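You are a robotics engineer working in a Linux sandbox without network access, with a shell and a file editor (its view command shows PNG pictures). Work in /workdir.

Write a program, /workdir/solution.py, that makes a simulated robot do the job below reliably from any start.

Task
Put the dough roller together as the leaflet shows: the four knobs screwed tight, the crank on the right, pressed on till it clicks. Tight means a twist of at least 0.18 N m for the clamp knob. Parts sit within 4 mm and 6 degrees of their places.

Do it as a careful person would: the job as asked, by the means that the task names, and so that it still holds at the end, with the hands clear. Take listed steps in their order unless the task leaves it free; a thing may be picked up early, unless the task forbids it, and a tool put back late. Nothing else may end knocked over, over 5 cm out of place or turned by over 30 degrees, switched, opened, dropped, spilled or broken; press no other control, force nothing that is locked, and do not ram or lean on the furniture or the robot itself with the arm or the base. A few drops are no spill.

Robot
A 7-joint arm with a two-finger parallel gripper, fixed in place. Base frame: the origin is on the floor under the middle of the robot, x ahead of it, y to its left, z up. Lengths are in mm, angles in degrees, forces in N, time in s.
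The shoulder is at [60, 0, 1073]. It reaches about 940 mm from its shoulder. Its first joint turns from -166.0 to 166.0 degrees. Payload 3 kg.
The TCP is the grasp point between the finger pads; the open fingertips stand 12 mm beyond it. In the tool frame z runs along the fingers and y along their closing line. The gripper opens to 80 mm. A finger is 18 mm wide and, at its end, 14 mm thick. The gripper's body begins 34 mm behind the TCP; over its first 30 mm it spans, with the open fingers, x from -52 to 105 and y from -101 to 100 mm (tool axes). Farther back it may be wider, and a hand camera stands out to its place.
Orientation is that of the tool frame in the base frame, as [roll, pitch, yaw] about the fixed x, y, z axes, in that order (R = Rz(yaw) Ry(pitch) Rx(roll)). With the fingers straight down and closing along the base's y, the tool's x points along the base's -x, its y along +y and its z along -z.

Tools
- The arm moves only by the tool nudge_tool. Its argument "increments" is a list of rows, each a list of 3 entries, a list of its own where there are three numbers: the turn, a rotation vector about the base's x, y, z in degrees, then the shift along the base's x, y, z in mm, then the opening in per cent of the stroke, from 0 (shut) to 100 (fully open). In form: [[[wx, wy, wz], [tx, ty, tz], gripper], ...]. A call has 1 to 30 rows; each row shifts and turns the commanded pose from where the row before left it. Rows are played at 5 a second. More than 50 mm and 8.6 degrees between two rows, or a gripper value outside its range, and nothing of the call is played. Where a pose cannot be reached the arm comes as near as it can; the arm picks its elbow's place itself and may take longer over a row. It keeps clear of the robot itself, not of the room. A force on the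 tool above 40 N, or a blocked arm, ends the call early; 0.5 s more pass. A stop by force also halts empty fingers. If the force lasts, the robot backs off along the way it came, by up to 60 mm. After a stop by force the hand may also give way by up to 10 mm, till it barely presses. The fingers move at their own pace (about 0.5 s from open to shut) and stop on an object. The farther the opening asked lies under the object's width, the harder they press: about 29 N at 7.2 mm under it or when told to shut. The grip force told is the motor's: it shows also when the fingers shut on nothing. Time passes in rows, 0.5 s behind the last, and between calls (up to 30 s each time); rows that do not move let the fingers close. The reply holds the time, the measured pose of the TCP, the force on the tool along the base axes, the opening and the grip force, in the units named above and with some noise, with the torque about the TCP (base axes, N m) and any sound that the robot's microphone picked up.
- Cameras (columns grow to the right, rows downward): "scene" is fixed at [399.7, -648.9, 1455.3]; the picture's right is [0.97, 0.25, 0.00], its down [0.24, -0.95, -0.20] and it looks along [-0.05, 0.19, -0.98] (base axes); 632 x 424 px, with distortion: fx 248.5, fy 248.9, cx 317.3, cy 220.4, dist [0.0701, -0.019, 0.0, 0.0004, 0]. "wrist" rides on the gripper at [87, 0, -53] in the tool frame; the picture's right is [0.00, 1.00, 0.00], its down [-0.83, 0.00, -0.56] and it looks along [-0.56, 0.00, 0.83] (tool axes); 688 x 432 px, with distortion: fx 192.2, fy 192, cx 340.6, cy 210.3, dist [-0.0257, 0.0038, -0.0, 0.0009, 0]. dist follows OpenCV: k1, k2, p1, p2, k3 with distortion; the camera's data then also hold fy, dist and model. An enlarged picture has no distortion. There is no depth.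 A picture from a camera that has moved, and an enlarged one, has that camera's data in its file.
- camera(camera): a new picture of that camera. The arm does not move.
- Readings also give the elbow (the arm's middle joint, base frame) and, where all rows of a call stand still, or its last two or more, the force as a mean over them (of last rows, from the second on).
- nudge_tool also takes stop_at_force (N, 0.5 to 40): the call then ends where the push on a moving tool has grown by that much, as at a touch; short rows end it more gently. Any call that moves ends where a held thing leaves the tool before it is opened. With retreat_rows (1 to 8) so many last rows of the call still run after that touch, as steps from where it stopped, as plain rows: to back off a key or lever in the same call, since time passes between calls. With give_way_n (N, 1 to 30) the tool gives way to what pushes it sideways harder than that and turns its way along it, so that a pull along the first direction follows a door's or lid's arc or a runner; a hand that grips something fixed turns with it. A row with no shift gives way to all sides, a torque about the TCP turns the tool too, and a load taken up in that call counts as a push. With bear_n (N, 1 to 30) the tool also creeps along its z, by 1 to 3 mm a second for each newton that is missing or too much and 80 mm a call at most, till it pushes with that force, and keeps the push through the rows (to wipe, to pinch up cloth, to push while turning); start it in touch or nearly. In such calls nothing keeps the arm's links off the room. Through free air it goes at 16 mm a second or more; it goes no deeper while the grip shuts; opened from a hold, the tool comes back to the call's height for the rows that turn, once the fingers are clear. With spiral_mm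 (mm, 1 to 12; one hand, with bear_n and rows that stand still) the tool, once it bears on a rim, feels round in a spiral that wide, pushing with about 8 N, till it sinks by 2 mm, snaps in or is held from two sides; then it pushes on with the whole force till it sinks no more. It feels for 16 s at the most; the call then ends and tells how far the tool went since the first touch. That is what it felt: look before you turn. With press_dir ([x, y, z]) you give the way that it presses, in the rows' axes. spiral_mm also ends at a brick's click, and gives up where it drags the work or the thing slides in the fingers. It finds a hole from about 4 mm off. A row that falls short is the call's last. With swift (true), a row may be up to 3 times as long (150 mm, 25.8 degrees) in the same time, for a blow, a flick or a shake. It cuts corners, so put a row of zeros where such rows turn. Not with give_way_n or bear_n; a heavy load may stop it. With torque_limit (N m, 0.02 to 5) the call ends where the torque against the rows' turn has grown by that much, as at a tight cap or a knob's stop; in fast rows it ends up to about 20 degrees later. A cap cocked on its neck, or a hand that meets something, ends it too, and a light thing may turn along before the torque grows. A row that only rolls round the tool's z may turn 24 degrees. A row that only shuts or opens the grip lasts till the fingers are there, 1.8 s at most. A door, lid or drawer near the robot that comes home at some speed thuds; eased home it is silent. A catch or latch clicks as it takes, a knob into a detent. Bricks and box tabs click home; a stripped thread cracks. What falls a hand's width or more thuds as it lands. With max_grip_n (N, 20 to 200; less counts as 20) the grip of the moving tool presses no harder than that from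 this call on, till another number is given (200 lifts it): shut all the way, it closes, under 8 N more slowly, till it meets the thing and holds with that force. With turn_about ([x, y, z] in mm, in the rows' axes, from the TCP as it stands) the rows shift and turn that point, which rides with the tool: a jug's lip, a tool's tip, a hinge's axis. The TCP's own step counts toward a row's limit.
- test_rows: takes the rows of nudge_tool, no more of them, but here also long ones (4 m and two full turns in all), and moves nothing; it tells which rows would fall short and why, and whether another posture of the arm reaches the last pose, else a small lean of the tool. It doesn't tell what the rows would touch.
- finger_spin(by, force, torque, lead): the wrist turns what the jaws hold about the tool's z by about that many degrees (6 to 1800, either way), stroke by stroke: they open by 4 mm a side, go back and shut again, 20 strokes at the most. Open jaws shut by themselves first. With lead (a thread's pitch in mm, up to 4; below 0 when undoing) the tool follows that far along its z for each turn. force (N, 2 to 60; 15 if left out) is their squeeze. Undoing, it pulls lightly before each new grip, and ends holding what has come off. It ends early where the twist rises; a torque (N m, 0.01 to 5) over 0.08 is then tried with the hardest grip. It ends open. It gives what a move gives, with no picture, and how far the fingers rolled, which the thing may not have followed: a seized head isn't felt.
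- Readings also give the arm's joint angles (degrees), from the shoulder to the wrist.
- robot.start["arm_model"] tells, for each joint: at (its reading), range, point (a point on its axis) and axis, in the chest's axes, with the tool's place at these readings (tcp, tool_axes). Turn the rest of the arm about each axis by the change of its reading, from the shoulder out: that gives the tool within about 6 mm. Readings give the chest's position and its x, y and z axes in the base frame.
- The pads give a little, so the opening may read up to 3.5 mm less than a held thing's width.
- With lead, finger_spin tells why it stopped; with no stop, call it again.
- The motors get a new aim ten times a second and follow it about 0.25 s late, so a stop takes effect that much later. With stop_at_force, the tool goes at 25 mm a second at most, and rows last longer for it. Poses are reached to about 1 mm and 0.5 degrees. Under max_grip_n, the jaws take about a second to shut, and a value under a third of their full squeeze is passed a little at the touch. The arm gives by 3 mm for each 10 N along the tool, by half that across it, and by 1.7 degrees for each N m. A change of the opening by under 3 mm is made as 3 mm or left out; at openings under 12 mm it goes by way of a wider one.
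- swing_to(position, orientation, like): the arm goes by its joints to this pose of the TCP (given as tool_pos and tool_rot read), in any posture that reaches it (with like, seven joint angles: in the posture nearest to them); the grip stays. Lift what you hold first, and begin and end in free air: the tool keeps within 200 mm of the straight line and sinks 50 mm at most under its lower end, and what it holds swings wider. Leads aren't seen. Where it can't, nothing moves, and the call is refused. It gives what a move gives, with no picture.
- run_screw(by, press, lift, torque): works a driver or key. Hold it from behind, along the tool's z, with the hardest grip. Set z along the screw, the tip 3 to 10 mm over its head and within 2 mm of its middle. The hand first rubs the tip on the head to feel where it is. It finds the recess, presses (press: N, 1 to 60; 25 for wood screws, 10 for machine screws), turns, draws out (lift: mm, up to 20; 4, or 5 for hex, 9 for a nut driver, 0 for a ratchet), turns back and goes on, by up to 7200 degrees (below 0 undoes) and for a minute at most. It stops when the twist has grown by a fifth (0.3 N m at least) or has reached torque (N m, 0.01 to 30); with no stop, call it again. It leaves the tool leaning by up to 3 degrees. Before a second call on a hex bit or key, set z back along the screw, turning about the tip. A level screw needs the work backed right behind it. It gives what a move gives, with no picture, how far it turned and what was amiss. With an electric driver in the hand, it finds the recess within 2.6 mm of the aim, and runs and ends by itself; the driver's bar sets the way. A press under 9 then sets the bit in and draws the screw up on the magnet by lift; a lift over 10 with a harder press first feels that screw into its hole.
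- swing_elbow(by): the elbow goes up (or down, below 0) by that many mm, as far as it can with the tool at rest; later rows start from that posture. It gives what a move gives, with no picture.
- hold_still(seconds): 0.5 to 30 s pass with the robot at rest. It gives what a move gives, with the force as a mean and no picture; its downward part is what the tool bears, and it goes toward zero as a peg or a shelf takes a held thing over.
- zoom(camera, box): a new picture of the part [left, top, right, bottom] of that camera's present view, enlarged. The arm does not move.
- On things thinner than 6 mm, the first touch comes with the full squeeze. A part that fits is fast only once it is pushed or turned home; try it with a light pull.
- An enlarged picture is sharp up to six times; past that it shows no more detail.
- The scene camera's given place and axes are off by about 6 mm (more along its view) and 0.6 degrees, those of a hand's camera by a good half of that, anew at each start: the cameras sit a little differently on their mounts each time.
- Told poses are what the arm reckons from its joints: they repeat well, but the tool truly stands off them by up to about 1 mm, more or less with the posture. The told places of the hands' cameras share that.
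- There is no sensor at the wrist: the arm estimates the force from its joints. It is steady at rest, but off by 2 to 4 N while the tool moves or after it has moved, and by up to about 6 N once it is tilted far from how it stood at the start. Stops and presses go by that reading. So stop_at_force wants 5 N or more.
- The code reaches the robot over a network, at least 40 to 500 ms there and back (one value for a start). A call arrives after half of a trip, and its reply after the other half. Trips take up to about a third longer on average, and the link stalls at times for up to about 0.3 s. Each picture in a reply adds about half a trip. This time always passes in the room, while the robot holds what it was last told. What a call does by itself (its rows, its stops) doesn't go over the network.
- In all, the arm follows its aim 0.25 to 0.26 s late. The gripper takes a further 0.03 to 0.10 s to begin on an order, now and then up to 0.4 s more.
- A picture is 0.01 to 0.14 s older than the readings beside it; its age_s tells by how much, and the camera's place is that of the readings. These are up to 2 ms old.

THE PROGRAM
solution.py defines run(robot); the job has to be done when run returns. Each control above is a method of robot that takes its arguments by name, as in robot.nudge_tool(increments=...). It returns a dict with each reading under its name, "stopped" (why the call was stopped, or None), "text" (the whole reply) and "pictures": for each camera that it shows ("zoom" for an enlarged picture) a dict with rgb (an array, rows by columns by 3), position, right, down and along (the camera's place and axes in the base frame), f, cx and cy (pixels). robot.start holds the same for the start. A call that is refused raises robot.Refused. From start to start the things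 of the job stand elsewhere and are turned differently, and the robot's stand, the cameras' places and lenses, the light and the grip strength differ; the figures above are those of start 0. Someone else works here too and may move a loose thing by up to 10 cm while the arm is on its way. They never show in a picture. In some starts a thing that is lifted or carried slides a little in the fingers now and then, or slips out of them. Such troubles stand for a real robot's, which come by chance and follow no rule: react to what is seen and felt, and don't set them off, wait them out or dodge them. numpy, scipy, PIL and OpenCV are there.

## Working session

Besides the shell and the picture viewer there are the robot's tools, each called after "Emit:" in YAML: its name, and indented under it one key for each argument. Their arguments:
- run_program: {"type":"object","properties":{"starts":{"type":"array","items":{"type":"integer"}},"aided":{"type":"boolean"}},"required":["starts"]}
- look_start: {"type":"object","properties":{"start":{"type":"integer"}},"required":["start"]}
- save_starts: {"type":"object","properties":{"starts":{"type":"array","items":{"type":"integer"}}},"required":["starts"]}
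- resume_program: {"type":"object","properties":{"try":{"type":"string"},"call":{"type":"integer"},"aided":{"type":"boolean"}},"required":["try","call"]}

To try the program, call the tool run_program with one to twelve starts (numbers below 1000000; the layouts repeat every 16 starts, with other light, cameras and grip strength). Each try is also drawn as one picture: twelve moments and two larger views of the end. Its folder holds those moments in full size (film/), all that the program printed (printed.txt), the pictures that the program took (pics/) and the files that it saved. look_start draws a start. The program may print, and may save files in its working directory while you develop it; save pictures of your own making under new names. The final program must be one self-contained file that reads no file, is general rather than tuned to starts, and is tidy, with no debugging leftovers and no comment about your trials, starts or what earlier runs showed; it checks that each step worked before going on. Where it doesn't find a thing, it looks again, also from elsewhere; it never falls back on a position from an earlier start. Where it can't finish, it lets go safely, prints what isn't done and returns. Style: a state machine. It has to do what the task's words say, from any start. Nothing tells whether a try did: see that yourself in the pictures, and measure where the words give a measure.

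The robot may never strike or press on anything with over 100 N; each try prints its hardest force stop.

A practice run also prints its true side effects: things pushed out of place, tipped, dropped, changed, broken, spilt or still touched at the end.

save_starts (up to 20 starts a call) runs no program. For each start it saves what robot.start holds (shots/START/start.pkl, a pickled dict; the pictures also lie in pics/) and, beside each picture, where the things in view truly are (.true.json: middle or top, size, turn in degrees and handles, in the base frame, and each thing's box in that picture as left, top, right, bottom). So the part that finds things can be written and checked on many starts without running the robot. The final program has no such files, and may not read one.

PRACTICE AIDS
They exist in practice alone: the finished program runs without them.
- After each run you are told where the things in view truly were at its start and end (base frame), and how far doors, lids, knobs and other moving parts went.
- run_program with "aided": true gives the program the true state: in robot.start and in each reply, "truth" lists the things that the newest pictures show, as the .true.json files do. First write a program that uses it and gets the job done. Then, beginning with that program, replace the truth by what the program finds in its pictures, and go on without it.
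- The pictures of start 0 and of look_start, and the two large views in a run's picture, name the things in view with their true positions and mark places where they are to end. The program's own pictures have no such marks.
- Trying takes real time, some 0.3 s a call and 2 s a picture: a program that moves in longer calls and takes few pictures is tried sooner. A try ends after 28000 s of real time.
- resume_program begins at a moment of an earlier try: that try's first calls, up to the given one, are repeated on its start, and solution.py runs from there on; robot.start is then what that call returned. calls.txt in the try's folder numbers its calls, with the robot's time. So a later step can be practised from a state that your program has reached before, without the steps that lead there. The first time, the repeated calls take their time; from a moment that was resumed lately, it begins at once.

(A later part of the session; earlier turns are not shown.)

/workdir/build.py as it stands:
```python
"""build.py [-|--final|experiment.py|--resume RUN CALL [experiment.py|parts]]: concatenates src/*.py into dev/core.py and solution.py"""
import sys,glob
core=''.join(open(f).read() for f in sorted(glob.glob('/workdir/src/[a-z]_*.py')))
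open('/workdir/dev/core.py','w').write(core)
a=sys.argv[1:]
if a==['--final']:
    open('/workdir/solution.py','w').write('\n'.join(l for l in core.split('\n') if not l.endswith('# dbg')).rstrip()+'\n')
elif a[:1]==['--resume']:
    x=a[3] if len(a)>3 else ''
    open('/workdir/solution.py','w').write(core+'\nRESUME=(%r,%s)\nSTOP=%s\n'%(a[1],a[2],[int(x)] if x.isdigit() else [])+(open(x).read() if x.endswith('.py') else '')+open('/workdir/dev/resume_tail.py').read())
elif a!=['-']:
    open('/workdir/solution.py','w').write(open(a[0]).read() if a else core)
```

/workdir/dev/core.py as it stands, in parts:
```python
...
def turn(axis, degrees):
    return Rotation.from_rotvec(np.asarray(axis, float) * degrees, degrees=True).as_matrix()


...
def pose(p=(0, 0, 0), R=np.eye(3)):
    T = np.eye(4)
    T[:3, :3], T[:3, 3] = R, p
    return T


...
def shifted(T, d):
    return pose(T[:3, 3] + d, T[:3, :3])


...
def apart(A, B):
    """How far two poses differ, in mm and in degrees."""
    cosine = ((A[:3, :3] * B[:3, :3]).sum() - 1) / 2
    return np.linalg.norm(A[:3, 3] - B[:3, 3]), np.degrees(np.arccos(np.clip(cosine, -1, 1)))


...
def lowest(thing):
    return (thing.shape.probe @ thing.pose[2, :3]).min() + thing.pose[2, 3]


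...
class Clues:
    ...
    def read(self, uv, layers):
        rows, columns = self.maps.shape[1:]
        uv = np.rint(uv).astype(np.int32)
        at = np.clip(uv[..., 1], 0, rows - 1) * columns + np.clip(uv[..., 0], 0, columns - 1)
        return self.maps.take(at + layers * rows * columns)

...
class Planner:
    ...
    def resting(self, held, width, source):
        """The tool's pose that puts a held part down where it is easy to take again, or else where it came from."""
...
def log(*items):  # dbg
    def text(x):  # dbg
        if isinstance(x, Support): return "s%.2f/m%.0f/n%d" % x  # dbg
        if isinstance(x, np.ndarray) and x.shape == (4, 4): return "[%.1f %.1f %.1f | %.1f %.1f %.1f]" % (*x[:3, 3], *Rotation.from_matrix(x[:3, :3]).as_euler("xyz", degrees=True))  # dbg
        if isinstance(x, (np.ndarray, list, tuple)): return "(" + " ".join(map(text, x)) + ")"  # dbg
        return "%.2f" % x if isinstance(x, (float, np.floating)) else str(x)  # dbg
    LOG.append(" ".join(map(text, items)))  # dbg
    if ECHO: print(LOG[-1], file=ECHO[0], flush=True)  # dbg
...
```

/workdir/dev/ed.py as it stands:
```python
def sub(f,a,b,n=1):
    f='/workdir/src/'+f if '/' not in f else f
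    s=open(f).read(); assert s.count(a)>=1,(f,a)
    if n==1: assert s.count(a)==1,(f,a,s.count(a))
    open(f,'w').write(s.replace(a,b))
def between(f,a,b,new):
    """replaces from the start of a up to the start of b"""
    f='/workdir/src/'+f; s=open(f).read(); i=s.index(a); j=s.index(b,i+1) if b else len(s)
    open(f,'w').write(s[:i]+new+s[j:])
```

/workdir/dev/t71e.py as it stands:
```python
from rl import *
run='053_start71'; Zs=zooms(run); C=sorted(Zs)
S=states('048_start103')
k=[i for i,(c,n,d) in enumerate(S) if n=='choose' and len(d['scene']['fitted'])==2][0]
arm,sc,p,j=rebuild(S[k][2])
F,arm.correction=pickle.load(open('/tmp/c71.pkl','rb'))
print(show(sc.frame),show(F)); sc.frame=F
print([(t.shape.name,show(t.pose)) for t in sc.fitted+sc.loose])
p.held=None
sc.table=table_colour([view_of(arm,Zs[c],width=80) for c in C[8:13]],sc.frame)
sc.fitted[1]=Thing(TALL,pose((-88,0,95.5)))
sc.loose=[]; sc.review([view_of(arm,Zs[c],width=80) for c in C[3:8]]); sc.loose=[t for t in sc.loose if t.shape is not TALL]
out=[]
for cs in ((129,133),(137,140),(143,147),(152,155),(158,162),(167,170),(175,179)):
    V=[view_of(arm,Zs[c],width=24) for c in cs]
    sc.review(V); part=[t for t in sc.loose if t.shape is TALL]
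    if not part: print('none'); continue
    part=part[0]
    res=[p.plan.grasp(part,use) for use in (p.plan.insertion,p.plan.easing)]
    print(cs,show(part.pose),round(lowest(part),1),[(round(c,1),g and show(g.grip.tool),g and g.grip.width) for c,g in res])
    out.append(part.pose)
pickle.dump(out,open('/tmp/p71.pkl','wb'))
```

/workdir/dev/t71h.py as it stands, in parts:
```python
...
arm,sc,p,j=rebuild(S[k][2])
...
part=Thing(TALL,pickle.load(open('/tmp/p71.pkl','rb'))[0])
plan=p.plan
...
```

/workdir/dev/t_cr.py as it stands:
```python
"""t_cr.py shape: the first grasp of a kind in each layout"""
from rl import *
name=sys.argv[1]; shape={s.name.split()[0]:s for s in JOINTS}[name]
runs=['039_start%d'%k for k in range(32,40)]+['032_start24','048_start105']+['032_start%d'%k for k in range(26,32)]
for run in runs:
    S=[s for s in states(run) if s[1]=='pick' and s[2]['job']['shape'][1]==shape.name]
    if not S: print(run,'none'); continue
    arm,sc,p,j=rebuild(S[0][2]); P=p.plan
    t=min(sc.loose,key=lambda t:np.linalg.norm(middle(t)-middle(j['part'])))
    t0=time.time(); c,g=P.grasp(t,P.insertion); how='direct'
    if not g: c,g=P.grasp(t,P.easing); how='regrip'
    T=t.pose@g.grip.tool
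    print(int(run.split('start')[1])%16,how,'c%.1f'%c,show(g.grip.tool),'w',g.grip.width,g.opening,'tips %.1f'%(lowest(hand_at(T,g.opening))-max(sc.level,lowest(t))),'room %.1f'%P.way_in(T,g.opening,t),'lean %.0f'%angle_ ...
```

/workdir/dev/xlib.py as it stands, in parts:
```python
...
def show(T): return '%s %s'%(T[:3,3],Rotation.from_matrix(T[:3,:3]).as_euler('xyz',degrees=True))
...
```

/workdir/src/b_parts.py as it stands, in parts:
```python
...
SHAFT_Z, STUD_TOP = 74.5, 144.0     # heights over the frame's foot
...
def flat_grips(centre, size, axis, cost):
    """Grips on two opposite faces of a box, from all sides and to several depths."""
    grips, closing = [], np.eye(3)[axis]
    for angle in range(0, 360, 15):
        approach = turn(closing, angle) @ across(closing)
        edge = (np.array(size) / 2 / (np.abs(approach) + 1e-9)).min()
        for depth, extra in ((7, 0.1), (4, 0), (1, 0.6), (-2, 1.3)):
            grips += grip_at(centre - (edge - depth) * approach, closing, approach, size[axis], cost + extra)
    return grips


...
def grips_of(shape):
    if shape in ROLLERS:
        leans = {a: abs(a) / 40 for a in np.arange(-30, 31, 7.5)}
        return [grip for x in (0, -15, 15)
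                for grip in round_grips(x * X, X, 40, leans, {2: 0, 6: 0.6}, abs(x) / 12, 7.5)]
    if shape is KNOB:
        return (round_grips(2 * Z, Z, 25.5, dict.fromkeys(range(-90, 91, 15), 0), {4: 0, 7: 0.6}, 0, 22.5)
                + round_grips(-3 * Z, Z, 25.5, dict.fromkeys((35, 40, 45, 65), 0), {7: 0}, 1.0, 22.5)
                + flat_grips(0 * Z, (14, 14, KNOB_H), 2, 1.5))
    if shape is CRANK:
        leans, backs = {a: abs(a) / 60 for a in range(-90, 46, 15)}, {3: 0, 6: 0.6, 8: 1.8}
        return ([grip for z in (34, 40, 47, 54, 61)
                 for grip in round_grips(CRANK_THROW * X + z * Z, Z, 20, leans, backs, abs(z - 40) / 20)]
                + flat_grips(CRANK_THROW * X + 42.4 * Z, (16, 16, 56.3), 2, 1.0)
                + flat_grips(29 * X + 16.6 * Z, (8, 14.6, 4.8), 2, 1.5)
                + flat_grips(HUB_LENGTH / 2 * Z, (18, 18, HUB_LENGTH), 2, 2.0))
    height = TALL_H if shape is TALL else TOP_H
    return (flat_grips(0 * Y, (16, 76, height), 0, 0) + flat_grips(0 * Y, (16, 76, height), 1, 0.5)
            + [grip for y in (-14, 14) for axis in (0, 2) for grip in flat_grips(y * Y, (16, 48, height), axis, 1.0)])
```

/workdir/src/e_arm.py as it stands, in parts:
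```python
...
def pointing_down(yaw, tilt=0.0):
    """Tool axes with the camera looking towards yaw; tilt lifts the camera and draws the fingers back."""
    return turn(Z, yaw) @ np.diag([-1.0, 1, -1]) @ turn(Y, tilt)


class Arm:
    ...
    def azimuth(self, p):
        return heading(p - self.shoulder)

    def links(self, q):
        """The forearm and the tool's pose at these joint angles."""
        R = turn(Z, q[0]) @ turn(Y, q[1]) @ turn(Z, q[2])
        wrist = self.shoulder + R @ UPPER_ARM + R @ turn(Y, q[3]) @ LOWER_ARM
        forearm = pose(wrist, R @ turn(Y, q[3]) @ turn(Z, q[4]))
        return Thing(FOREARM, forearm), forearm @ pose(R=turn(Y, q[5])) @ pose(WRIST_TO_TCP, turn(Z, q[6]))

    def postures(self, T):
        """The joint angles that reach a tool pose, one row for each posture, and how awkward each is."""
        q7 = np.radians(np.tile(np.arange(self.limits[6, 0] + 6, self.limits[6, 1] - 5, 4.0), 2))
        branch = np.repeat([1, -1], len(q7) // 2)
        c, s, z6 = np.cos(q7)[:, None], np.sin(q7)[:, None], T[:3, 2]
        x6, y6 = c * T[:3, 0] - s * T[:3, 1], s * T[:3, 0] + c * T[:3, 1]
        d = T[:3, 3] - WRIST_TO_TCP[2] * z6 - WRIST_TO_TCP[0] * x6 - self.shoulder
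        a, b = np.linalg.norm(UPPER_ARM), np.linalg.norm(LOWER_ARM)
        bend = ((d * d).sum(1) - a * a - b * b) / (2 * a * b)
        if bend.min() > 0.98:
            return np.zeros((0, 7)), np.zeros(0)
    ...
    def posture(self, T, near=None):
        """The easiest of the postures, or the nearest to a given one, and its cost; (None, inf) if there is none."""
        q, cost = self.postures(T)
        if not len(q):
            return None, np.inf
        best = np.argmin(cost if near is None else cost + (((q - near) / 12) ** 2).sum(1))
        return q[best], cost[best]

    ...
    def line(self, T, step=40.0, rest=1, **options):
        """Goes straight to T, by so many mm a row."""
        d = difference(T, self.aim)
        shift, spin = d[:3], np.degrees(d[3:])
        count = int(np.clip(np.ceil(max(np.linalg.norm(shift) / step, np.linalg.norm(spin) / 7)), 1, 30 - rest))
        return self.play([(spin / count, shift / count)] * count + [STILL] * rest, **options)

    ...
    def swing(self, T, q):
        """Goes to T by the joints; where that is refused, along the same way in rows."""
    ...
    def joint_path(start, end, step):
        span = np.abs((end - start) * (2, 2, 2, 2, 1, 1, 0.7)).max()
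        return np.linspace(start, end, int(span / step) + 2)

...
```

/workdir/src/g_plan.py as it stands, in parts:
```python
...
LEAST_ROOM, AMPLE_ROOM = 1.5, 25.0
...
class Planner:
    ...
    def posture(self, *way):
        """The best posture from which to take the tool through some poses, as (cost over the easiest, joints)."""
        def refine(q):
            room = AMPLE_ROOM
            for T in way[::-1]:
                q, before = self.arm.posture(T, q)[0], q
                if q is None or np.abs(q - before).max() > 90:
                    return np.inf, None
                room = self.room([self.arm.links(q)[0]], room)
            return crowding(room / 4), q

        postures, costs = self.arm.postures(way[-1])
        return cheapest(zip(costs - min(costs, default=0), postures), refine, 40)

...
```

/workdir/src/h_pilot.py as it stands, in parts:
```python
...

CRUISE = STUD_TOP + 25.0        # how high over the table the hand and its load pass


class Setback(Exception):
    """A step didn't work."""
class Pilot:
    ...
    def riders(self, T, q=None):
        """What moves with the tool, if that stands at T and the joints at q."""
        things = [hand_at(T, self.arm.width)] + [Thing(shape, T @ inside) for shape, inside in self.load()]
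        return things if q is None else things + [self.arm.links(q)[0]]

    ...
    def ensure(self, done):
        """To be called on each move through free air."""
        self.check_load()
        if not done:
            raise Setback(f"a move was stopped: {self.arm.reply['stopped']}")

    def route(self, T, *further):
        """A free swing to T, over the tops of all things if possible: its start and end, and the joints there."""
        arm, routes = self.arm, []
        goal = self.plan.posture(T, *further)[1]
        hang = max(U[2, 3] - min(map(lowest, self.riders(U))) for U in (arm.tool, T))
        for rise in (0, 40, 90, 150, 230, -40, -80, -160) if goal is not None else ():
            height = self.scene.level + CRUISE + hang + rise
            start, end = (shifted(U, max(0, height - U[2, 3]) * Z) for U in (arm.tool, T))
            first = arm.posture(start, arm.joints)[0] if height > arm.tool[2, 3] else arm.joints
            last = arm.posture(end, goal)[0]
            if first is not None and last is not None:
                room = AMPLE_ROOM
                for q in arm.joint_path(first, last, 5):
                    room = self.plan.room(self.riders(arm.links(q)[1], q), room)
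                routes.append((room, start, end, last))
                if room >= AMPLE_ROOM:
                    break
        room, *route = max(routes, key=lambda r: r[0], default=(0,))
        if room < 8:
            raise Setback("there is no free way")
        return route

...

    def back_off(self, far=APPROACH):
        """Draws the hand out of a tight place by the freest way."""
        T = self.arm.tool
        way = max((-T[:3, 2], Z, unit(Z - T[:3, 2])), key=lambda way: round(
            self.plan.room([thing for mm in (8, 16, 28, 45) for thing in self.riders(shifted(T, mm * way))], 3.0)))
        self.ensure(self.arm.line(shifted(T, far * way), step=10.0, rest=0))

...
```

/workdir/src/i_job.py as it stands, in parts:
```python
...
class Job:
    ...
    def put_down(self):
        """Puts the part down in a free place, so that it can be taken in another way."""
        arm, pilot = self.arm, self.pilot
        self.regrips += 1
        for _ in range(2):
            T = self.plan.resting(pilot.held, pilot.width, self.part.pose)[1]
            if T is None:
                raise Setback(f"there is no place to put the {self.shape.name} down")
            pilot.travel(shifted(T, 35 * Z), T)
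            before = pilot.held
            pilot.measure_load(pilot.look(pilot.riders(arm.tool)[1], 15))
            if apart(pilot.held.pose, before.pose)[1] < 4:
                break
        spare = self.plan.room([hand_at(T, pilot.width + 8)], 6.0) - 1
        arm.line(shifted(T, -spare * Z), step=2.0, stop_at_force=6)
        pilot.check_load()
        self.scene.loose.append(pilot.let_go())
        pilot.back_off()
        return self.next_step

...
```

```bash
cd /workdir/dev && python3 - <<'E'
from ed import *
sub('e_arm.py',"self.limits[6, 1] - 5, 4.0), 2))","self.limits[6, 1] - 5, 2.0), 2))")
sub('g_plan.py',"postures), refine, 40)","postures), refine, 80)")
sub('b_parts.py',"((7, 0.1), (4, 0), (1, 0.6), (-2, 1.3))","((7, 0.1), (4, 0), (1, 0.6), (-2, 1.6), (-4, 3.0))")
sub('b_parts.py',"{3: 0, 6: 0.6, 8: 1.8}","{3: 0, 4.5: 0.5, 6: 1.8, 8: 4.5}")
between('h_pilot.py',"    def route(self, T, *further):","    def back_off(",'''    def route(self, way, low):
        """A free swing to above the first pose of a way: its start and end, and the joints there; or None."""
        arm, T, routes = self.arm, way[0], []
        goal = self.plan.posture(*way)[1]
        hang = max(U[2, 3] - min(map(lowest, self.riders(U))) for U in (arm.tool, T))
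        for cruise in (sorted(CRUISES) if low else CRUISES) if goal is not None else ():
            height = self.scene.level + cruise + hang
            start, end = (shifted(U, max(0, height - U[2, 3]) * Z) for U in (arm.tool, T))
            first = arm.posture(start, arm.joints)[0] if height > arm.tool[2, 3] else arm.joints
            last = arm.posture(end, goal)[0]
            if first is not None and last is not None:
                room = AMPLE_ROOM
                for q in arm.joint_path(first, last, 5):
                    room = self.plan.room(self.riders(arm.links(q)[1], q), room)
                routes.append((room, start, end, last))
                if room >= AMPLE_ROOM:
                    break
        room, *route = max(routes, key=lambda r: r[0], default=(0,))
        return route if room >= 8 else None

    def swing_over(self, way, low=False):
        """Swings to above the first pose of a way; false if there is no free route."""
        route = self.route(way, low)
        if route:
            start, end, q = route
            log("  route up", start[2, 3] - self.arm.tool[2, 3], "down", end[2, 3] - way[0][2, 3], "to", way[0])  # dbg
            if start[2, 3] > self.arm.tool[2, 3] + 1:
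                self.ensure(self.arm.line(start, step=25.0, rest=0))
            self.ensure(self.arm.swing(end, q))
        return bool(route)

    def travel(self, *way, low=False):
        """Goes to the first pose of a way, the last stretch gently, and arrives in a posture that suits them all."""
        arm, T = self.arm, way[0]
        if np.any(np.greater(apart(T, arm.tool), (30, 6))) and not self.swing_over(way, low):
            yaw = arm.azimuth(T[:3, 3])
            detour = pose(np.r_[arm.shoulder[:2], self.scene.level + 480] + 480 * turn(Z, yaw) @ X, pointing_down(yaw))
            if not (self.swing_over([detour]) and self.swing_over(way)):
                raise Setback("there is no free way")
        self.ensure(arm.line(T, step=10.0, stop_at_force=15))

''')
sub('h_pilot.py',"CRUISE = STUD_TOP + 25.0        # how high over the table the hand and its load pass\n","CRUISES = (170, 210, 260, 320, 400, 120, 70)    # how high over the table the hand and its load may pass, by preference\n")
sub('i_job.py',"pilot.travel(shifted(T, 35 * Z), T)","pilot.travel(shifted(T, 35 * Z), T, low=True)")
E
grep -n "CRUISE\b\|\.route(" ../src/*.py; python3 ../build.py - && python3 t_cr.py crank && python3 t71e.py | tail -7
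```

```text
../src/h_pilot.py:71:        route = self.route(way, low)
0 direct c1.9 [56.   7.  42.4] [90.  0.  0.] w 56.3 76.3 tips 3.9 room 6.0 lean 3 1s
1 direct c2.4 [56.   4.5 34. ] [90. 90.  0.] w 20 27 tips 3.8 room 4.2 lean 18 5s
2 direct c1.9 [56.   7.  42.4] [90.  0.  0.] w 56.3 76.3 tips 4.4 room 4.9 lean 2 0s
3 direct c5.6 [56.   5.8 48.6] [-180.  -75.  -90.] w 20 40 tips 2.5 room 2.1 lean 8 2s
4 direct c4.8 [57.6  5.8 34. ] [105.  90.   0.] w 20 27 tips 2.7 room 2.7 lean 20 7s
5 direct c2.3 [56.   7.  42.4] [90.  0.  0.] w 56.3 76.3 tips 9.5 room 5.1 lean 4 1s
6 direct c5.0 [54.9  1.1 42.6] [180.  30. 135.] w 20 40 tips 27.5 room 6.0 lean 30 8s
7 regrip c4.7 [56.   5.2 37. ] [  0.  60. -90.] w 20 32 tips 2.7 room 2.6 lean 19 4s
8 direct c3.0 [58.7  9.9 42.4] [ 90.   0. -15.] w 56.3 76.3 tips 12.5 room 5.3 lean 9 1s
048_start105 none
10 direct c5.0 [56.  -1.5 42.6] [180.  30. -90.] w 20 40 tips 27.4 room 6.0 lean 30 6s
11 direct c2.3 [56.   4.5 54. ] [90. 90.  0.] w 20 40 tips 2.5 room 3.7 lean 1 2s
12 direct c2.8 [56.   4.3 41.2] [-180.  -75.  -90.] w 20 27 tips 2.5 room 2.5 lean 7 3s
13 direct c2.2 [56.   7.  42.4] [90.  0.  0.] w 56.3 76.3 tips 10.8 room 5.9 lean 7 2s
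14 direct c1.9 [56.   7.  42.4] [90.  0.  0.] w 56.3 76.3 tips 4.4 room 5.9 lean 2 0s
15 direct c2.6 [57.2  4.3 34. ] [105.  90.   0.] w 20 27 tips 3.1 room 3.1 lean 14 4s
(129, 133) [ 487.4 -748.6  746.6] [-127.5   89.5    0.5] 738.3 [(np.float64(13.4), '[-9.7  0.   5.6] [180.  60. 180.]', 76), (np.float64(13.5), '[-9.7  0.   5.6] [180.  60. 180.]', 76)]
(137, 140) [ 487.6 -748.8  746.6] [138.3  89.2 -93.8] 738.1 [(np.float64(13.8), '[-11.5   0.    6.6] [180.  60. 180.]', 76), (np.float64(13.9), '[-11.5   0.    6.6] [180.  60. 180.]', 76)]
(143, 147) [ 486.7 -747.9  747.8] [-14.7  89.7 113.2] 739.7 [(np.float64(12.6), '[-9.7  0.   5.6] [180.  60. 180.]', 76), (np.float64(12.7), '[-9.7  0.   5.6] [180.  60. 180.]', 76)]
(152, 155) [ 487.7 -748.7  745.8] [-143.8   89.1  -15.8] 737.3 [(np.float64(13.9), '[-11.5   0.    6.6] [180.  60. 180.]', 76), (np.float64(14.0), '[-11.5   0.    6.6] [180.  60. 180.]', 76)]
(158, 162) [ 487.5 -748.5  746.8] [-172.3   89.6  -44.3] 738.7 [(np.float64(12.9), '[-9.7  0.   5.6] [180.  60. 180.]', 76), (np.float64(13.0), '[-9.7  0.   5.6] [180.  60. 180.]', 76)]
(167, 170) [ 487.2 -748.6  747.1] [156.   89.3 -76.1] 738.8 [(np.float64(12.8), '[-9.7  0.   5.6] [180.  60. 180.]', 76), (np.float64(12.9), '[-9.7  0.   5.6] [180.  60. 180.]', 76)]
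(175, 179) [ 487.3 -748.3  746.8] [159.6  89.3 -72.5] 738.5 [(np.float64(13.2), '[-9.7  0.   5.6] [180.  60. 180.]', 76), (np.float64(13.3), '[-9.7  0.   5.6] [180.  60. 180.]', 76)]
```

```bash
cd /workdir/dev && python3 - <<'E'
s=open('t71h.py').read().split("T=way[0]")[0]
s+='''
def line(T,*a,**k): arm.joints=arm.posture(T,arm.joints)[0]; arm.tool=arm.aim=T; print('line',show(T),arm.joints); return True
def swing(T,q): arm.joints=q; arm.tool=arm.aim=T; print('swing',show(T),q); return True
arm.line,arm.swing=line,swing
t0=time.time(); p.travel(*way); print(time.time()-t0)
'''
open('t71i.py','w').write(s)
s=open('t71d.py').read().split("if ins:")[0]
s+='''
def line(T,*a,**k): arm.joints=arm.posture(T,arm.joints)[0]; arm.tool=arm.aim=T; print('line',show(T),arm.joints); return True
def swing(T,q):
    print([round(lowest(p.riders(arm.links(k)[1])[1])-sc.level) for k in arm.joint_path(arm.joints,q,15)])
    arm.joints=q; arm.tool=arm.aim=T; print('swing',show(T),q); return True
arm.line,arm.swing=line,swing
T=p.plan.resting(p.held,20,part.pose)[1]
t0=time.time(); p.travel(shifted(T,35*Z),T,low=True); print(time.time()-t0)
'''
open('t71j.py','w').write(s)
E
python3 t71i.py | tail -n +3; python3 t71j.py
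```

```text
[ -82.8   72.5   37.2   59.2  -48.5   30.2 -169. ]
  in hand s0.94/m165/n1 s0.94/m165/n1 moved (0.26 -0.50 -0.78 0.27 -0.41 0.20) w 75.50 
5.280877306275821 ('[88.   0.  95.5] [  0.   0. 180.]', np.int64(0), '[ 580.  -355.6  840. ] [-179.9   59.6   51.5]')
line [ 484.8 -743.5 1129.3] [179.5 -30.3 -51.9] [ -82.3   53.7   45.2   49.4  -36.9   57.2 -177. ]
swing [ 580.  -355.6 1129.3] [-179.9   59.6   51.5] [ 34.2  47.3 -74.5  91.7 -14.8  77.   97. ]
line [ 580.  -355.6  993.3] [-179.9   59.6   51.5] [ 31.1  54.7 -66.7  98.2 -10.5  67.2 105. ]
0.8458530902862549
[ 279.  -738.8  754.7] [102.5  -8.3 -11.1]
[-2.9 10.9 10.2] [ -90.    0. -165.] 20.3 3.6 [ 272.6 -750.1  762.7] [166.5  22.9 165.4]
[-58.6  63.2 -19.8  62.8  23.8  38.3  21. ]
  in hand s0.38/m-9/n1 s0.58/m14/n1 moved (-4.10 -0.32 0.68 1.14 -0.33 0.64) w 19 
ins None
line [ 326.9 -785.6  884.4] [170.7  16.8  76.2] [-57.4  58.5 -21.5  64.5  23.7  41.6  21. ]
[120, 120, 120, 120, 120, 120, 121, 122, 123]
swing [ 328.  -560.8  884.4] [180.   15.  113.2] [-63.1  22.8  -1.4 122.9  -0.4  19.3   3. ]
line [ 328.  -560.8  804.8] [180.   15.  113.2] [-63.2  33.3  -1.2 121.   -0.3  10.7   3. ]
0.14082121849060059
```

```bash
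cd /workdir/dev && python3 - <<'E'
from ed import *
between('h_pilot.py',"    def route(self, way, low):","    def back_off(",'''    def route(self, way, cruises):
        """The freest swing to above the first pose of a way: its room, its start and end, and the joints there."""
        arm, T, routes = self.arm, way[0], [(0, None, None, None)]
        goal = self.plan.posture(*way)[1]
        hang = max(U[2, 3] - min(map(lowest, self.riders(U))) for U in (arm.tool, T))
        for cruise in cruises if goal is not None else ():
            height = self.scene.level + cruise + hang
            start, end = (shifted(U, max(0, height - U[2, 3]) * Z) for U in (arm.tool, T))
            first = arm.posture(start, arm.joints)[0] if height > arm.tool[2, 3] else arm.joints
            last = arm.posture(end, goal)[0]
            if first is not None and last is not None:
                room = AMPLE_ROOM
                for q in arm.joint_path(first, last, 5):
                    room = self.plan.room(self.riders(arm.links(q)[1], q), room)
                routes.append((room, start, end, last))
                if room >= AMPLE_ROOM:
                    break
        return max(routes, key=lambda route: route[0])

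    def swing_over(self, way, least, cruises=CRUISES):
        """Swings to above the first pose of a way; false if no route leaves the least room asked."""
        room, start, end, q = self.route(way, cruises)
        log("  route room", room, "to", way[0], *(("up", start[2, 3] - self.arm.tool[2, 3], "down", end[2, 3] - way[0][2, 3]) if room else ()))  # dbg
        if room < least:
            return False
        if start[2, 3] > self.arm.tool[2, 3] + 1:
            self.ensure(self.arm.line(start, step=25.0, rest=0))
        self.ensure(self.arm.swing(end, q))
        return True

    def travel(self, *way, cruises=CRUISES):
        """Goes to the first pose of a way, the last stretch gently, and arrives in a posture that suits them all."""
        arm, T = self.arm, way[0]
        if np.any(np.greater(apart(T, arm.tool), (30, 6))) and not self.swing_over(way, 20, cruises):
            yaw = arm.azimuth(T[:3, 3])
            detour = pose(np.r_[arm.shoulder[:2], self.scene.level + 480] + 480 * turn(Z, yaw) @ X, pointing_down(yaw))
            self.swing_over([detour], 8)
            if not self.swing_over(way, 8):
                raise Setback("there is no free way")
        self.ensure(arm.line(T, step=10.0, stop_at_force=15))

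''')
sub('i_job.py',"T, low=True)","T, cruises=sorted(CRUISES))")
E
sed -i 's/low=True/cruises=sorted(CRUISES)/' t71j.py; python3 ../build.py - ; python3 t71i.py | tail -n +5; python3 t71j.py | tail -5; grep -n "travel(" ../src/*.py
```

```text
5.280877306275821 ('[88.   0.  95.5] [  0.   0. 180.]', np.int64(0), '[ 580.  -355.6  840. ] [-179.9   59.6   51.5]')
line [ 484.8 -743.5  937. ] [179.5 -30.3 -51.9] [ -84.5   61.3   38.6   64.1  -42.2   36.  -171. ]
swing [ 456.2 -270.8 1219. ] [180.    0.  145.6] [-29.1 -14.7  -4.6 112.9  -1.2  81.7   1. ]
swing [ 580.  -355.6  993.3] [-179.9   59.6   51.5] [ 31.1  54.7 -66.7  98.2 -10.5  67.2 105. ]
line [ 580.  -355.6  993.3] [-179.9   59.6   51.5] [ 31.1  54.7 -66.7  98.2 -10.5  67.2 105. ]
0.7462790012359619
line [ 326.9 -785.6  884.4] [170.7  16.8  76.2] [-57.4  58.5 -21.5  64.5  23.7  41.6  21. ]
[120, 120, 120, 120, 120, 120, 121, 122, 123]
swing [ 328.  -560.8  884.4] [180.   15.  113.2] [-63.1  22.8  -1.4 122.9  -0.4  19.3   3. ]
line [ 328.  -560.8  804.8] [180.   15.  113.2] [-63.2  33.3  -1.2 121.   -0.3  10.7   3. ]
0.12128210067749023
../src/h_pilot.py:79:    def travel(self, *way, cruises=CRUISES):
../src/h_pilot.py:108:            self.travel(T)
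../src/h_pilot.py:123:        self.travel(next(filter(self.is_free, places), places[-1]))
../src/h_pilot.py:138:                self.travel(T)
../src/i_job.py:174:        pilot.travel(drawn_back(seen @ grip.tool, APPROACH), seen @ grip.tool)
../src/i_job.py:230:        pilot.travel(shifted(T, above * Z), T, self.insertion.end)
../src/i_job.py:242:            pilot.travel(shifted(T, 35 * Z), T, cruises=sorted(CRUISES))
../src/i_job.py:261:            pilot.travel(self.tool_at(out), self.insertion.end)
../src/i_job.py:366:            pilot.travel(drawn_back(T, 40))
../src/i_job.py:446:        pilot.travel(shifted(T, above * Z))
```

```bash
cd /workdir && python3 build.py --final && python3 dev/lint.py; python3 build.py && python3 -c "import solution"
```

```text
long lines []
undefined set()
open/dbg []
```

Emit:
run_program:
  starts: [87,72,73,75,76,79,83,84]

```text
start 87: the program ran to its end; ended at 1416 s after 541 calls; force stops 0; side effects: none; picture: runs/055_start87/film.png
truly, at the start (base frame, mm): roller frame middle [519.0, -430.0, 812.0], turned 51.0 degrees; drive roller middle [735.0, -265.0, 768.0], turned -140.0 degrees; plain roller middle [790.0, -206.0, 768.0], turned -140.0 degrees; tall bearing block middle [421.0, -605.0, 769.0], turned -56.0 degrees; top bearing block middle [368.0, -552.0, 758.0], turned -135.0 degrees; tall bearing block middle [488.0, -748.0, 748.0], turned -136.0 degrees; top bearing block middle [329.0, -590.0, 758.0], turned -135.0 degrees; clamp knob middle [268.0, -602.0, 758.0], turned -135.0 degrees; clamp knob middle [202.0, -638.0, 758.0], turned -16.0 degrees; clamp knob middle [309.0, -643.0, 758.0], turned -135.0 degrees; clamp knob middle [237.0, -707.0, 750.0], turned -57.0 degrees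; crank middle [301.0, -778.0, 752.0], turned -11.0 degrees
truly, at the end (base frame, mm): roller frame middle [519.0, -430.0, 812.0], turned 51.0 degrees; drive roller middle [524.0, -423.0, 815.0], turned 141.0 degrees; plain roller middle [519.0, -429.0, 857.0], turned 141.0 degrees; tall bearing block middle [574.0, -361.0, 836.0], turned -129.0 degrees; top bearing block middle [575.0, -361.0, 867.0], turned 51.0 degrees; tall bearing block middle [463.0, -497.0, 836.0], turned 51.0 degrees; top bearing block middle [463.0, -497.0, 867.0], turned -129.0 degrees; clamp knob middle [595.0, -378.0, 887.0], turned 50.0 degrees; clamp knob middle [484.0, -515.0, 887.0], turned 146.0 degrees; clamp knob middle [442.0, -481.0, 887.0], turned 180.0 degrees; clamp knob middle [553.0, -344.0, 887.0], turned -8.0 degrees; crank middle [603.0, -320.0, 788.0], turned 141.0 degrees; leaflet middle [917.0, -633.0, 873.0], turned -143.0 degrees; parts board middle [354.0, -651.0, 751.0], turned -135.0 degrees; roller cradle middle [766.0, -239.0, 747.0], turned -140.0 degrees
truly, parts that move: kitchen light switch slides from 0 (shut) to 4 (open) mm: -0 at the start, -0 to -0 on the way, -0 at the end
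The dough roller is assembled.
cpu 159 wall 2890

start 72: the program ran to its end; ended at 1639 s after 602 calls; force stops 1, the hardest at 40 N; side effects: none; picture: runs/055_start72/film.png
truly, at the start (base frame, mm): roller frame middle [127.0, 584.0, 812.0], turned 164.0 degrees; drive roller middle [-100.0, 590.0, 768.0], turned -12.0 degrees; plain roller middle [-180.0, 599.0, 768.0], turned -12.0 degrees; tall bearing block middle [485.0, 716.0, 769.0], turned -155.0 degrees; top bearing block middle [377.0, 496.0, 758.0], turned -166.0 degrees; tall bearing block middle [372.0, 676.0, 769.0], turned -65.0 degrees; top bearing block middle [412.0, 581.0, 758.0], turned 63.0 degrees; clamp knob middle [481.0, 505.0, 758.0], turned -2.0 degrees; clamp knob middle [535.0, 504.0, 758.0], turned -2.0 degrees; clamp knob middle [490.0, 607.0, 758.0], turned 81.0 degrees; clamp knob middle [537.0, 562.0, 758.0], turned -2.0 degrees; crank middle [550.0, 675.0, 755.0], turned -100.0 degrees
truly, at the end (base frame, mm): roller frame middle [127.0, 583.0, 812.0], turned 165.0 degrees; drive roller middle [119.0, 585.0, 815.0], turned -105.0 degrees; plain roller middle [127.0, 584.0, 857.0], turned 75.0 degrees; tall bearing block middle [212.0, 560.0, 836.0], turned -15.0 degrees; top bearing block middle [212.0, 560.0, 867.0], turned -16.0 degrees; tall bearing block middle [42.0, 607.0, 836.0], turned 165.0 degrees; top bearing block middle [42.0, 607.0, 867.0], turned 165.0 degrees; clamp knob middle [219.0, 586.0, 887.0], turned -29.0 degrees; clamp knob middle [205.0, 534.0, 887.0], turned -118.0 degrees; clamp knob middle [35.0, 580.0, 887.0], turned -60.0 degrees; clamp knob middle [49.0, 633.0, 887.0], turned -118.0 degrees; crank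 middle [-6.0, 620.0, 788.0], turned -93.0 degrees; leaflet middle [222.0, 993.0, 873.0], turned -1.0 degrees; roller cradle middle [-140.0, 600.0, 747.0], turned -12.0 degrees
truly, parts that move: kitchen light switch slides from 0 (shut) to 4 (open) mm: -0 at the start, -0 to -0 on the way, -0 at the end
Setback: the top block isn't home
Setback: a move was stopped: stopped in row 2: the force on the tool passed its limit at 40 N (the readings are from after the stop); the commanded pose is now the measured one
Setback: the top block has slipped out of the fingers
Setback: there is no way to take the top block
Setback: there is no way to take the top block
Setback: there is no way to take the top block
Setback: there is no way to take the top block
The dough roller is assembled.
cpu 173 wall 3203

start 73: the program ran to its end; ended at 1377 s after 525 calls; force stops 0; side effects: none; picture: runs/055_start73/film.png
truly, at the start (base frame, mm): roller frame middle [348.0, -435.0, 812.0], turned 19.0 degrees; drive roller middle [591.0, -337.0, 768.0], turned -130.0 degrees; plain roller middle [635.0, -270.0, 768.0], turned -130.0 degrees; tall bearing block middle [271.0, -667.0, 769.0], turned -133.0 degrees; top bearing block middle [183.0, -586.0, 758.0], turned -133.0 degrees; tall bearing block middle [195.0, -711.0, 769.0], turned -138.0 degrees; top bearing block middle [291.0, -762.0, 756.0], turned 92.0 degrees; clamp knob middle [124.0, -611.0, 758.0], turned -138.0 degrees; clamp knob middle [48.0, -679.0, 758.0], turned -133.0 degrees; clamp knob middle [128.0, -679.0, 758.0], turned -133.0 degrees; clamp knob middle [99.0, -718.0, 758.0], turned -171.0 degrees; crank middle [163.0, -779.0, 784.0], turned -43.0 degrees; roller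 cradle middle [618.0, -307.0, 747.0], turned -130.0 degrees
truly, at the end (base frame, mm): roller frame middle [347.0, -434.0, 812.0], turned 19.0 degrees; drive roller middle [355.0, -432.0, 815.0], turned -72.0 degrees; plain roller middle [348.0, -434.0, 857.0], turned 109.0 degrees; tall bearing block middle [264.0, -462.0, 836.0], turned -161.0 degrees; top bearing block middle [263.0, -462.0, 867.0], turned -161.0 degrees; tall bearing block middle [431.0, -406.0, 836.0], turned 19.0 degrees; top bearing block middle [430.0, -406.0, 867.0], turned 19.0 degrees; clamp knob middle [439.0, -432.0, 887.0], turned -3.0 degrees; clamp knob middle [422.0, -380.0, 887.0], turned 146.0 degrees; clamp knob middle [273.0, -488.0, 887.0], turned 69.0 degrees; clamp knob middle [255.0, -437.0, 887.0], turned -40.0 degrees; crank middle [482.0, -401.0, 790.0], turned -72.0 degrees; leaflet middle [638.0, -752.0, 873.0], turned -129.0 degrees; parts board middle [173.0, -685.0, 751.0], turned -133.0 degrees; roller cradle middle [618.0, -307.0, 747.0], turned -130.0 degrees
truly, parts that move: kitchen light switch slides from 0 (shut) to 4 (open) mm: -0 at the start, -0 to -0 on the way, -0 at the end
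The dough roller is assembled.
cpu 154 wall 2777

start 75: the program ran to its end; ended at 2197 s after 1045 calls; force stops 0; side effects: none; picture: runs/055_start75/film.png
truly, at the start (base frame, mm): roller frame middle [242.0, 550.0, 812.0], turned 19.0 degrees; drive roller middle [101.0, 817.0, 768.0], turned -29.0 degrees; plain roller middle [27.0, 847.0, 768.0], turned -29.0 degrees; tall bearing block middle [477.0, 515.0, 769.0], turned -9.0 degrees; top bearing block middle [375.0, 403.0, 758.0], turned -45.0 degrees; tall bearing block middle [499.0, 449.0, 769.0], turned -45.0 degrees; top bearing block middle [448.0, 383.0, 758.0], turned 83.0 degrees; clamp knob middle [425.0, 303.0, 758.0], turned -45.0 degrees; clamp knob middle [483.0, 288.0, 758.0], turned 127.0 degrees; clamp knob middle [524.0, 404.0, 758.0], turned -19.0 degrees; clamp knob middle [594.0, 328.0, 750.0], turned -145.0 degrees; crank middle [613.0, 411.0, 759.0], turned 130.0 degrees
truly, at the end (base frame, mm): roller frame middle [233.0, 542.0, 812.0], turned 18.0 degrees; drive roller middle [225.0, 540.0, 857.0], turned 107.0 degrees; plain roller middle [232.0, 542.0, 815.0], turned 108.0 degrees; tall bearing block middle [149.0, 516.0, 836.0], turned 17.0 degrees; top bearing block middle [317.0, 569.0, 867.0], turned 17.0 degrees; tall bearing block middle [317.0, 568.0, 836.0], turned -162.0 degrees; top bearing block middle [149.0, 516.0, 867.0], turned -162.0 degrees; clamp knob middle [309.0, 594.0, 887.0], turned -116.0 degrees; clamp knob middle [141.0, 541.0, 887.0], turned -80.0 degrees; clamp knob middle [157.0, 489.0, 887.0], turned 76.0 degrees; clamp knob middle [325.0, 542.0, 887.0], turned 70.0 degrees; crank middle [437.0, 365.0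, 759.0], turned 75.0 degrees; roller cradle middle [67.0, 837.0, 747.0], turned -29.0 degrees; leaflet middle [573.0, 827.0, 873.0], turned -51.0 degrees
Setback: the top block isn't home
Setback: the top block isn't home
Setback: the crank didn't click
Setback: the crank didn't click
Setback: the crank didn't click
Setback: the crank didn't click
Setback: the crank didn't click
Setback: the crank didn't click
Setback: the crank didn't click
Setback: the crank didn't click
Setback: the crank didn't click
Setback: the crank didn't click
Setback: the crank didn't click
Setback: the crank didn't click
Setback: the crank didn't click
Setback: the crank didn't click
Setback: the crank didn't click
Setback: the crank didn't click
Not done: fitting 1 x crank.
cpu 207 wall 4257

start 76: the program ran to its end; ended at 1387 s after 517 calls; force stops 1, the hardest at 40 N; side effects: none; picture: runs/055_start76/film.png
truly, at the start (base frame, mm): roller frame middle [383.0, 530.0, 812.0], turned -34.0 degrees; drive roller middle [231.0, 684.0, 768.0], turned -41.0 degrees; plain roller middle [165.0, 730.0, 768.0], turned -41.0 degrees; tall bearing block middle [684.0, 457.0, 761.0], turned 41.0 degrees; top bearing block middle [493.0, 282.0, 758.0], turned -38.0 degrees; tall bearing block middle [675.0, 364.0, 769.0], turned -100.0 degrees; top bearing block middle [602.0, 430.0, 758.0], turned -66.0 degrees; clamp knob middle [583.0, 263.0, 758.0], turned -35.0 degrees; clamp knob middle [651.0, 175.0, 750.0], turned -7.0 degrees; clamp knob middle [576.0, 326.0, 758.0], turned 83.0 degrees; clamp knob middle [650.0, 252.0, 758.0], turned 43.0 degrees; crank middle [745.0, 281.0, 756.0], turned -117.0 degrees
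truly, at the end (base frame, mm): roller frame middle [383.0, 530.0, 812.0], turned -35.0 degrees; drive roller middle [389.0, 525.0, 815.0], turned 55.0 degrees; plain roller middle [384.0, 529.0, 857.0], turned -125.0 degrees; tall bearing block middle [455.0, 480.0, 836.0], turned 145.0 degrees; top bearing block middle [311.0, 580.0, 867.0], turned 146.0 degrees; tall bearing block middle [311.0, 579.0, 836.0], turned -35.0 degrees; top bearing block middle [455.0, 480.0, 867.0], turned -35.0 degrees; clamp knob middle [470.0, 502.0, 887.0], turned 45.0 degrees; clamp knob middle [295.0, 558.0, 887.0], turned 12.0 degrees; clamp knob middle [326.0, 602.0, 887.0], turned 121.0 degrees; clamp knob middle [440.0, 457.0, 887.0], turned -11.0 degrees; crank middle [496.0, 451.0, 788.0], turned -125.0 degrees; leaflet middle [574.0, 888.0, 873.0], turned -44.0 degrees; roller cradle middle [201.0, 711.0, 747.0], turned -41.0 degrees
truly, parts that move: kitchen light switch slides from 0 (shut) to 4 (open) mm: -0 at the start, -0 to -0 on the way, -0 at the end
The dough roller is assembled.
cpu 154 wall 2850

start 79: the program ran to its end; ended at 1613 s after 676 calls; force stops 5, the hardest at 50 N; side effects: none; picture: runs/055_start79/film.png
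truly, at the start (base frame, mm): roller frame middle [362.0, 421.0, 812.0], turned -28.0 degrees; drive roller middle [202.0, 636.0, 768.0], turned -44.0 degrees; plain roller middle [138.0, 684.0, 768.0], turned -44.0 degrees; tall bearing block middle [592.0, 334.0, 769.0], turned -70.0 degrees; top bearing block middle [499.0, 265.0, 758.0], turned -124.0 degrees; tall bearing block middle [704.0, 307.0, 748.0], turned -126.0 degrees; top bearing block middle [520.0, 187.0, 758.0], turned -45.0 degrees; clamp knob middle [531.0, 127.0, 758.0], turned -45.0 degrees; clamp knob middle [569.0, 88.0, 758.0], turned -45.0 degrees; clamp knob middle [572.0, 168.0, 758.0], turned -45.0 degrees; clamp knob middle [626.0, 145.0, 758.0], turned 12.0 degrees; crank middle [747.0, 205.0, 752.0], turned 88.0 degrees; parts board middle [580.0, 212.0, 751.0], turned -45.0 degrees
truly, at the end (base frame, mm): roller frame middle [362.0, 420.0, 812.0], turned -28.0 degrees; drive roller middle [369.0, 417.0, 815.0], turned 62.0 degrees; plain roller middle [361.0, 420.0, 857.0], turned -118.0 degrees; tall bearing block middle [439.0, 379.0, 836.0], turned -28.0 degrees; top bearing block middle [284.0, 462.0, 867.0], turned 152.0 degrees; tall bearing block middle [284.0, 461.0, 836.0], turned 152.0 degrees; top bearing block middle [440.0, 379.0, 867.0], turned -28.0 degrees; clamp knob middle [427.0, 355.0, 887.0], turned 154.0 degrees; clamp knob middle [297.0, 486.0, 887.0], turned -124.0 degrees; clamp knob middle [271.0, 438.0, 887.0], turned 36.0 degrees; clamp knob middle [452.0, 403.0, 887.0], turned 23.0 degrees; crank middle [484.0, 356.0, 788.0], turned 63.0 degrees; leaflet middle [621.0, 721.0, 873.0], turned -34.0 degrees; roller cradle middle [174.0, 664.0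, 747.0], turned -44.0 degrees
truly, parts that move: kitchen light switch slides from 0 (shut) to 4 (open) mm: -0 at the start, -0 to -0 on the way, -0 at the end
Setback: a move was stopped: stopped in row 1: the force on the tool passed its limit at 40 N (the readings are from after the stop); the commanded pose is now the measured one
Setback: a move was stopped: stopped in row 1: the force on the tool passed its limit at 41 N (the readings are from after the stop); the commanded pose is now the measured one
Setback: a move was stopped: stopped in row 1: the force on the tool passed its limit at 49 N (the readings are from after the stop); the commanded pose is now the measured one
Setback: a move was stopped: stopped in row 1: the force on the tool passed its limit at 49 N (the readings are from after the stop); the commanded pose is now the measured one
Setback: a move was stopped: stopped in row 1: the force on the tool passed its limit at 50 N (the readings are from after the stop); the commanded pose is now the measured one
Setback: there is no free way
Setback: the top block isn't home
The dough roller is assembled.
cpu 182 wall 3276

start 83: the program ran to its end; ended at 1327 s after 522 calls; force stops 0; side effects: none; picture: runs/055_start83/film.png
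truly, at the start (base frame, mm): roller frame middle [559.0, 29.0, 812.0], turned 114.0 degrees; drive roller middle [601.0, 306.0, 768.0], turned -86.0 degrees; plain roller middle [586.0, 386.0, 768.0], turned -86.0 degrees; tall bearing block middle [761.0, -219.0, 765.0], turned 142.0 degrees; top bearing block middle [550.0, -180.0, 758.0], turned -90.0 degrees; tall bearing block middle [701.0, -295.0, 769.0], turned 83.0 degrees; top bearing block middle [570.0, -239.0, 758.0], turned -75.0 degrees; clamp knob middle [515.0, -286.0, 758.0], turned -90.0 degrees; clamp knob middle [515.0, -340.0, 758.0], turned -90.0 degrees; clamp knob middle [573.0, -286.0, 758.0], turned -90.0 degrees; clamp knob middle [573.0, -340.0, 758.0], turned -90.0 degrees; crank middle [727.0, -359.0, 755.0], turned -122.0 degrees; parts board middle [610.0, -260.0, 751.0], turned -90.0 degrees
truly, at the end (base frame, mm): roller frame middle [559.0, 29.0, 812.0], turned 114.0 degrees; drive roller middle [556.0, 36.0, 815.0], turned -156.0 degrees; plain roller middle [559.0, 30.0, 857.0], turned 24.0 degrees; tall bearing block middle [523.0, 109.0, 836.0], turned 114.0 degrees; top bearing block middle [524.0, 109.0, 867.0], turned -66.0 degrees; tall bearing block middle [595.0, -52.0, 836.0], turned 114.0 degrees; top bearing block middle [594.0, -52.0, 867.0], turned -66.0 degrees; clamp knob middle [548.0, 120.0, 887.0], turned -115.0 degrees; clamp knob middle [619.0, -41.0, 887.0], turned -132.0 degrees; clamp knob middle [498.0, 98.0, 887.0], turned -123.0 degrees; clamp knob middle [570.0, -63.0, 887.0], turned -3.0 degrees; crank middle [503.0, 155.0, 788.0], turned 23.0 degrees; leaflet middle [996.0, 69.0, 873.0], turned -84.0 degrees; parts board middle [610.0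, -260.0, 751.0], turned -90.0 degrees
truly, parts that move: kitchen light switch slides from 0 (shut) to 4 (open) mm: -0 at the start, -0 to -0 on the way, -0 at the end
The dough roller is assembled.
cpu 156 wall 2751

start 84: the program ran to its end; ended at 1530 s after 542 calls; force stops 0; side effects: none; picture: runs/055_start84/film.png
truly, at the start (base frame, mm): roller frame middle [359.0, 354.0, 812.0], turned -49.0 degrees; drive roller middle [185.0, 587.0, 768.0], turned -55.0 degrees; plain roller middle [132.0, 648.0, 768.0], turned -55.0 degrees; tall bearing block middle [575.0, 250.0, 769.0], turned 70.0 degrees; top bearing block middle [478.0, 228.0, 758.0], turned -41.0 degrees; tall bearing block middle [652.0, 319.0, 769.0], turned -164.0 degrees; top bearing block middle [520.0, 192.0, 758.0], turned -41.0 degrees; clamp knob middle [544.0, 121.0, 758.0], turned -40.0 degrees; clamp knob middle [577.0, 97.0, 758.0], turned -41.0 degrees; clamp knob middle [586.0, 172.0, 758.0], turned -124.0 degrees; clamp knob middle [661.0, 168.0, 758.0], turned 45.0 degrees; crank middle [674.0, 204.0, 757.0], turned -12.0 degrees; parts board middle [578.0, 221.0, 751.0], turned -41.0 degrees
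truly, at the end (base frame, mm): roller frame middle [358.0, 353.0, 812.0], turned -49.0 degrees; drive roller middle [364.0, 347.0, 815.0], turned 41.0 degrees; plain roller middle [358.0, 353.0, 857.0], turned -139.0 degrees; tall bearing block middle [416.0, 288.0, 836.0], turned -49.0 degrees; top bearing block middle [417.0, 287.0, 867.0], turned 131.0 degrees; tall bearing block middle [301.0, 419.0, 836.0], turned 131.0 degrees; top bearing block middle [300.0, 419.0, 867.0], turned -49.0 degrees; clamp knob middle [436.0, 305.0, 887.0], turned -124.0 degrees; clamp knob middle [280.0, 402.0, 887.0], turned -103.0 degrees; clamp knob middle [321.0, 437.0, 887.0], turned -109.0 degrees; clamp knob middle [396.0, 269.0, 887.0], turned 107.0 degrees; crank middle [452.0, 252.0, 788.0], turned 41.0 degrees; parts board middle [578.0, 221.0, 751.0], turned -41.0 degrees; leaflet middle [566.0, 778.0, 873.0], turned -48.0 degrees
truly, parts that move: kitchen light switch slides from 0 (shut) to 4 (open) mm: -0 at the start, -0 to -0 on the way, -0 at the end
Setback: the top block has moved
The dough roller is assembled.
cpu 179 wall 2986
```

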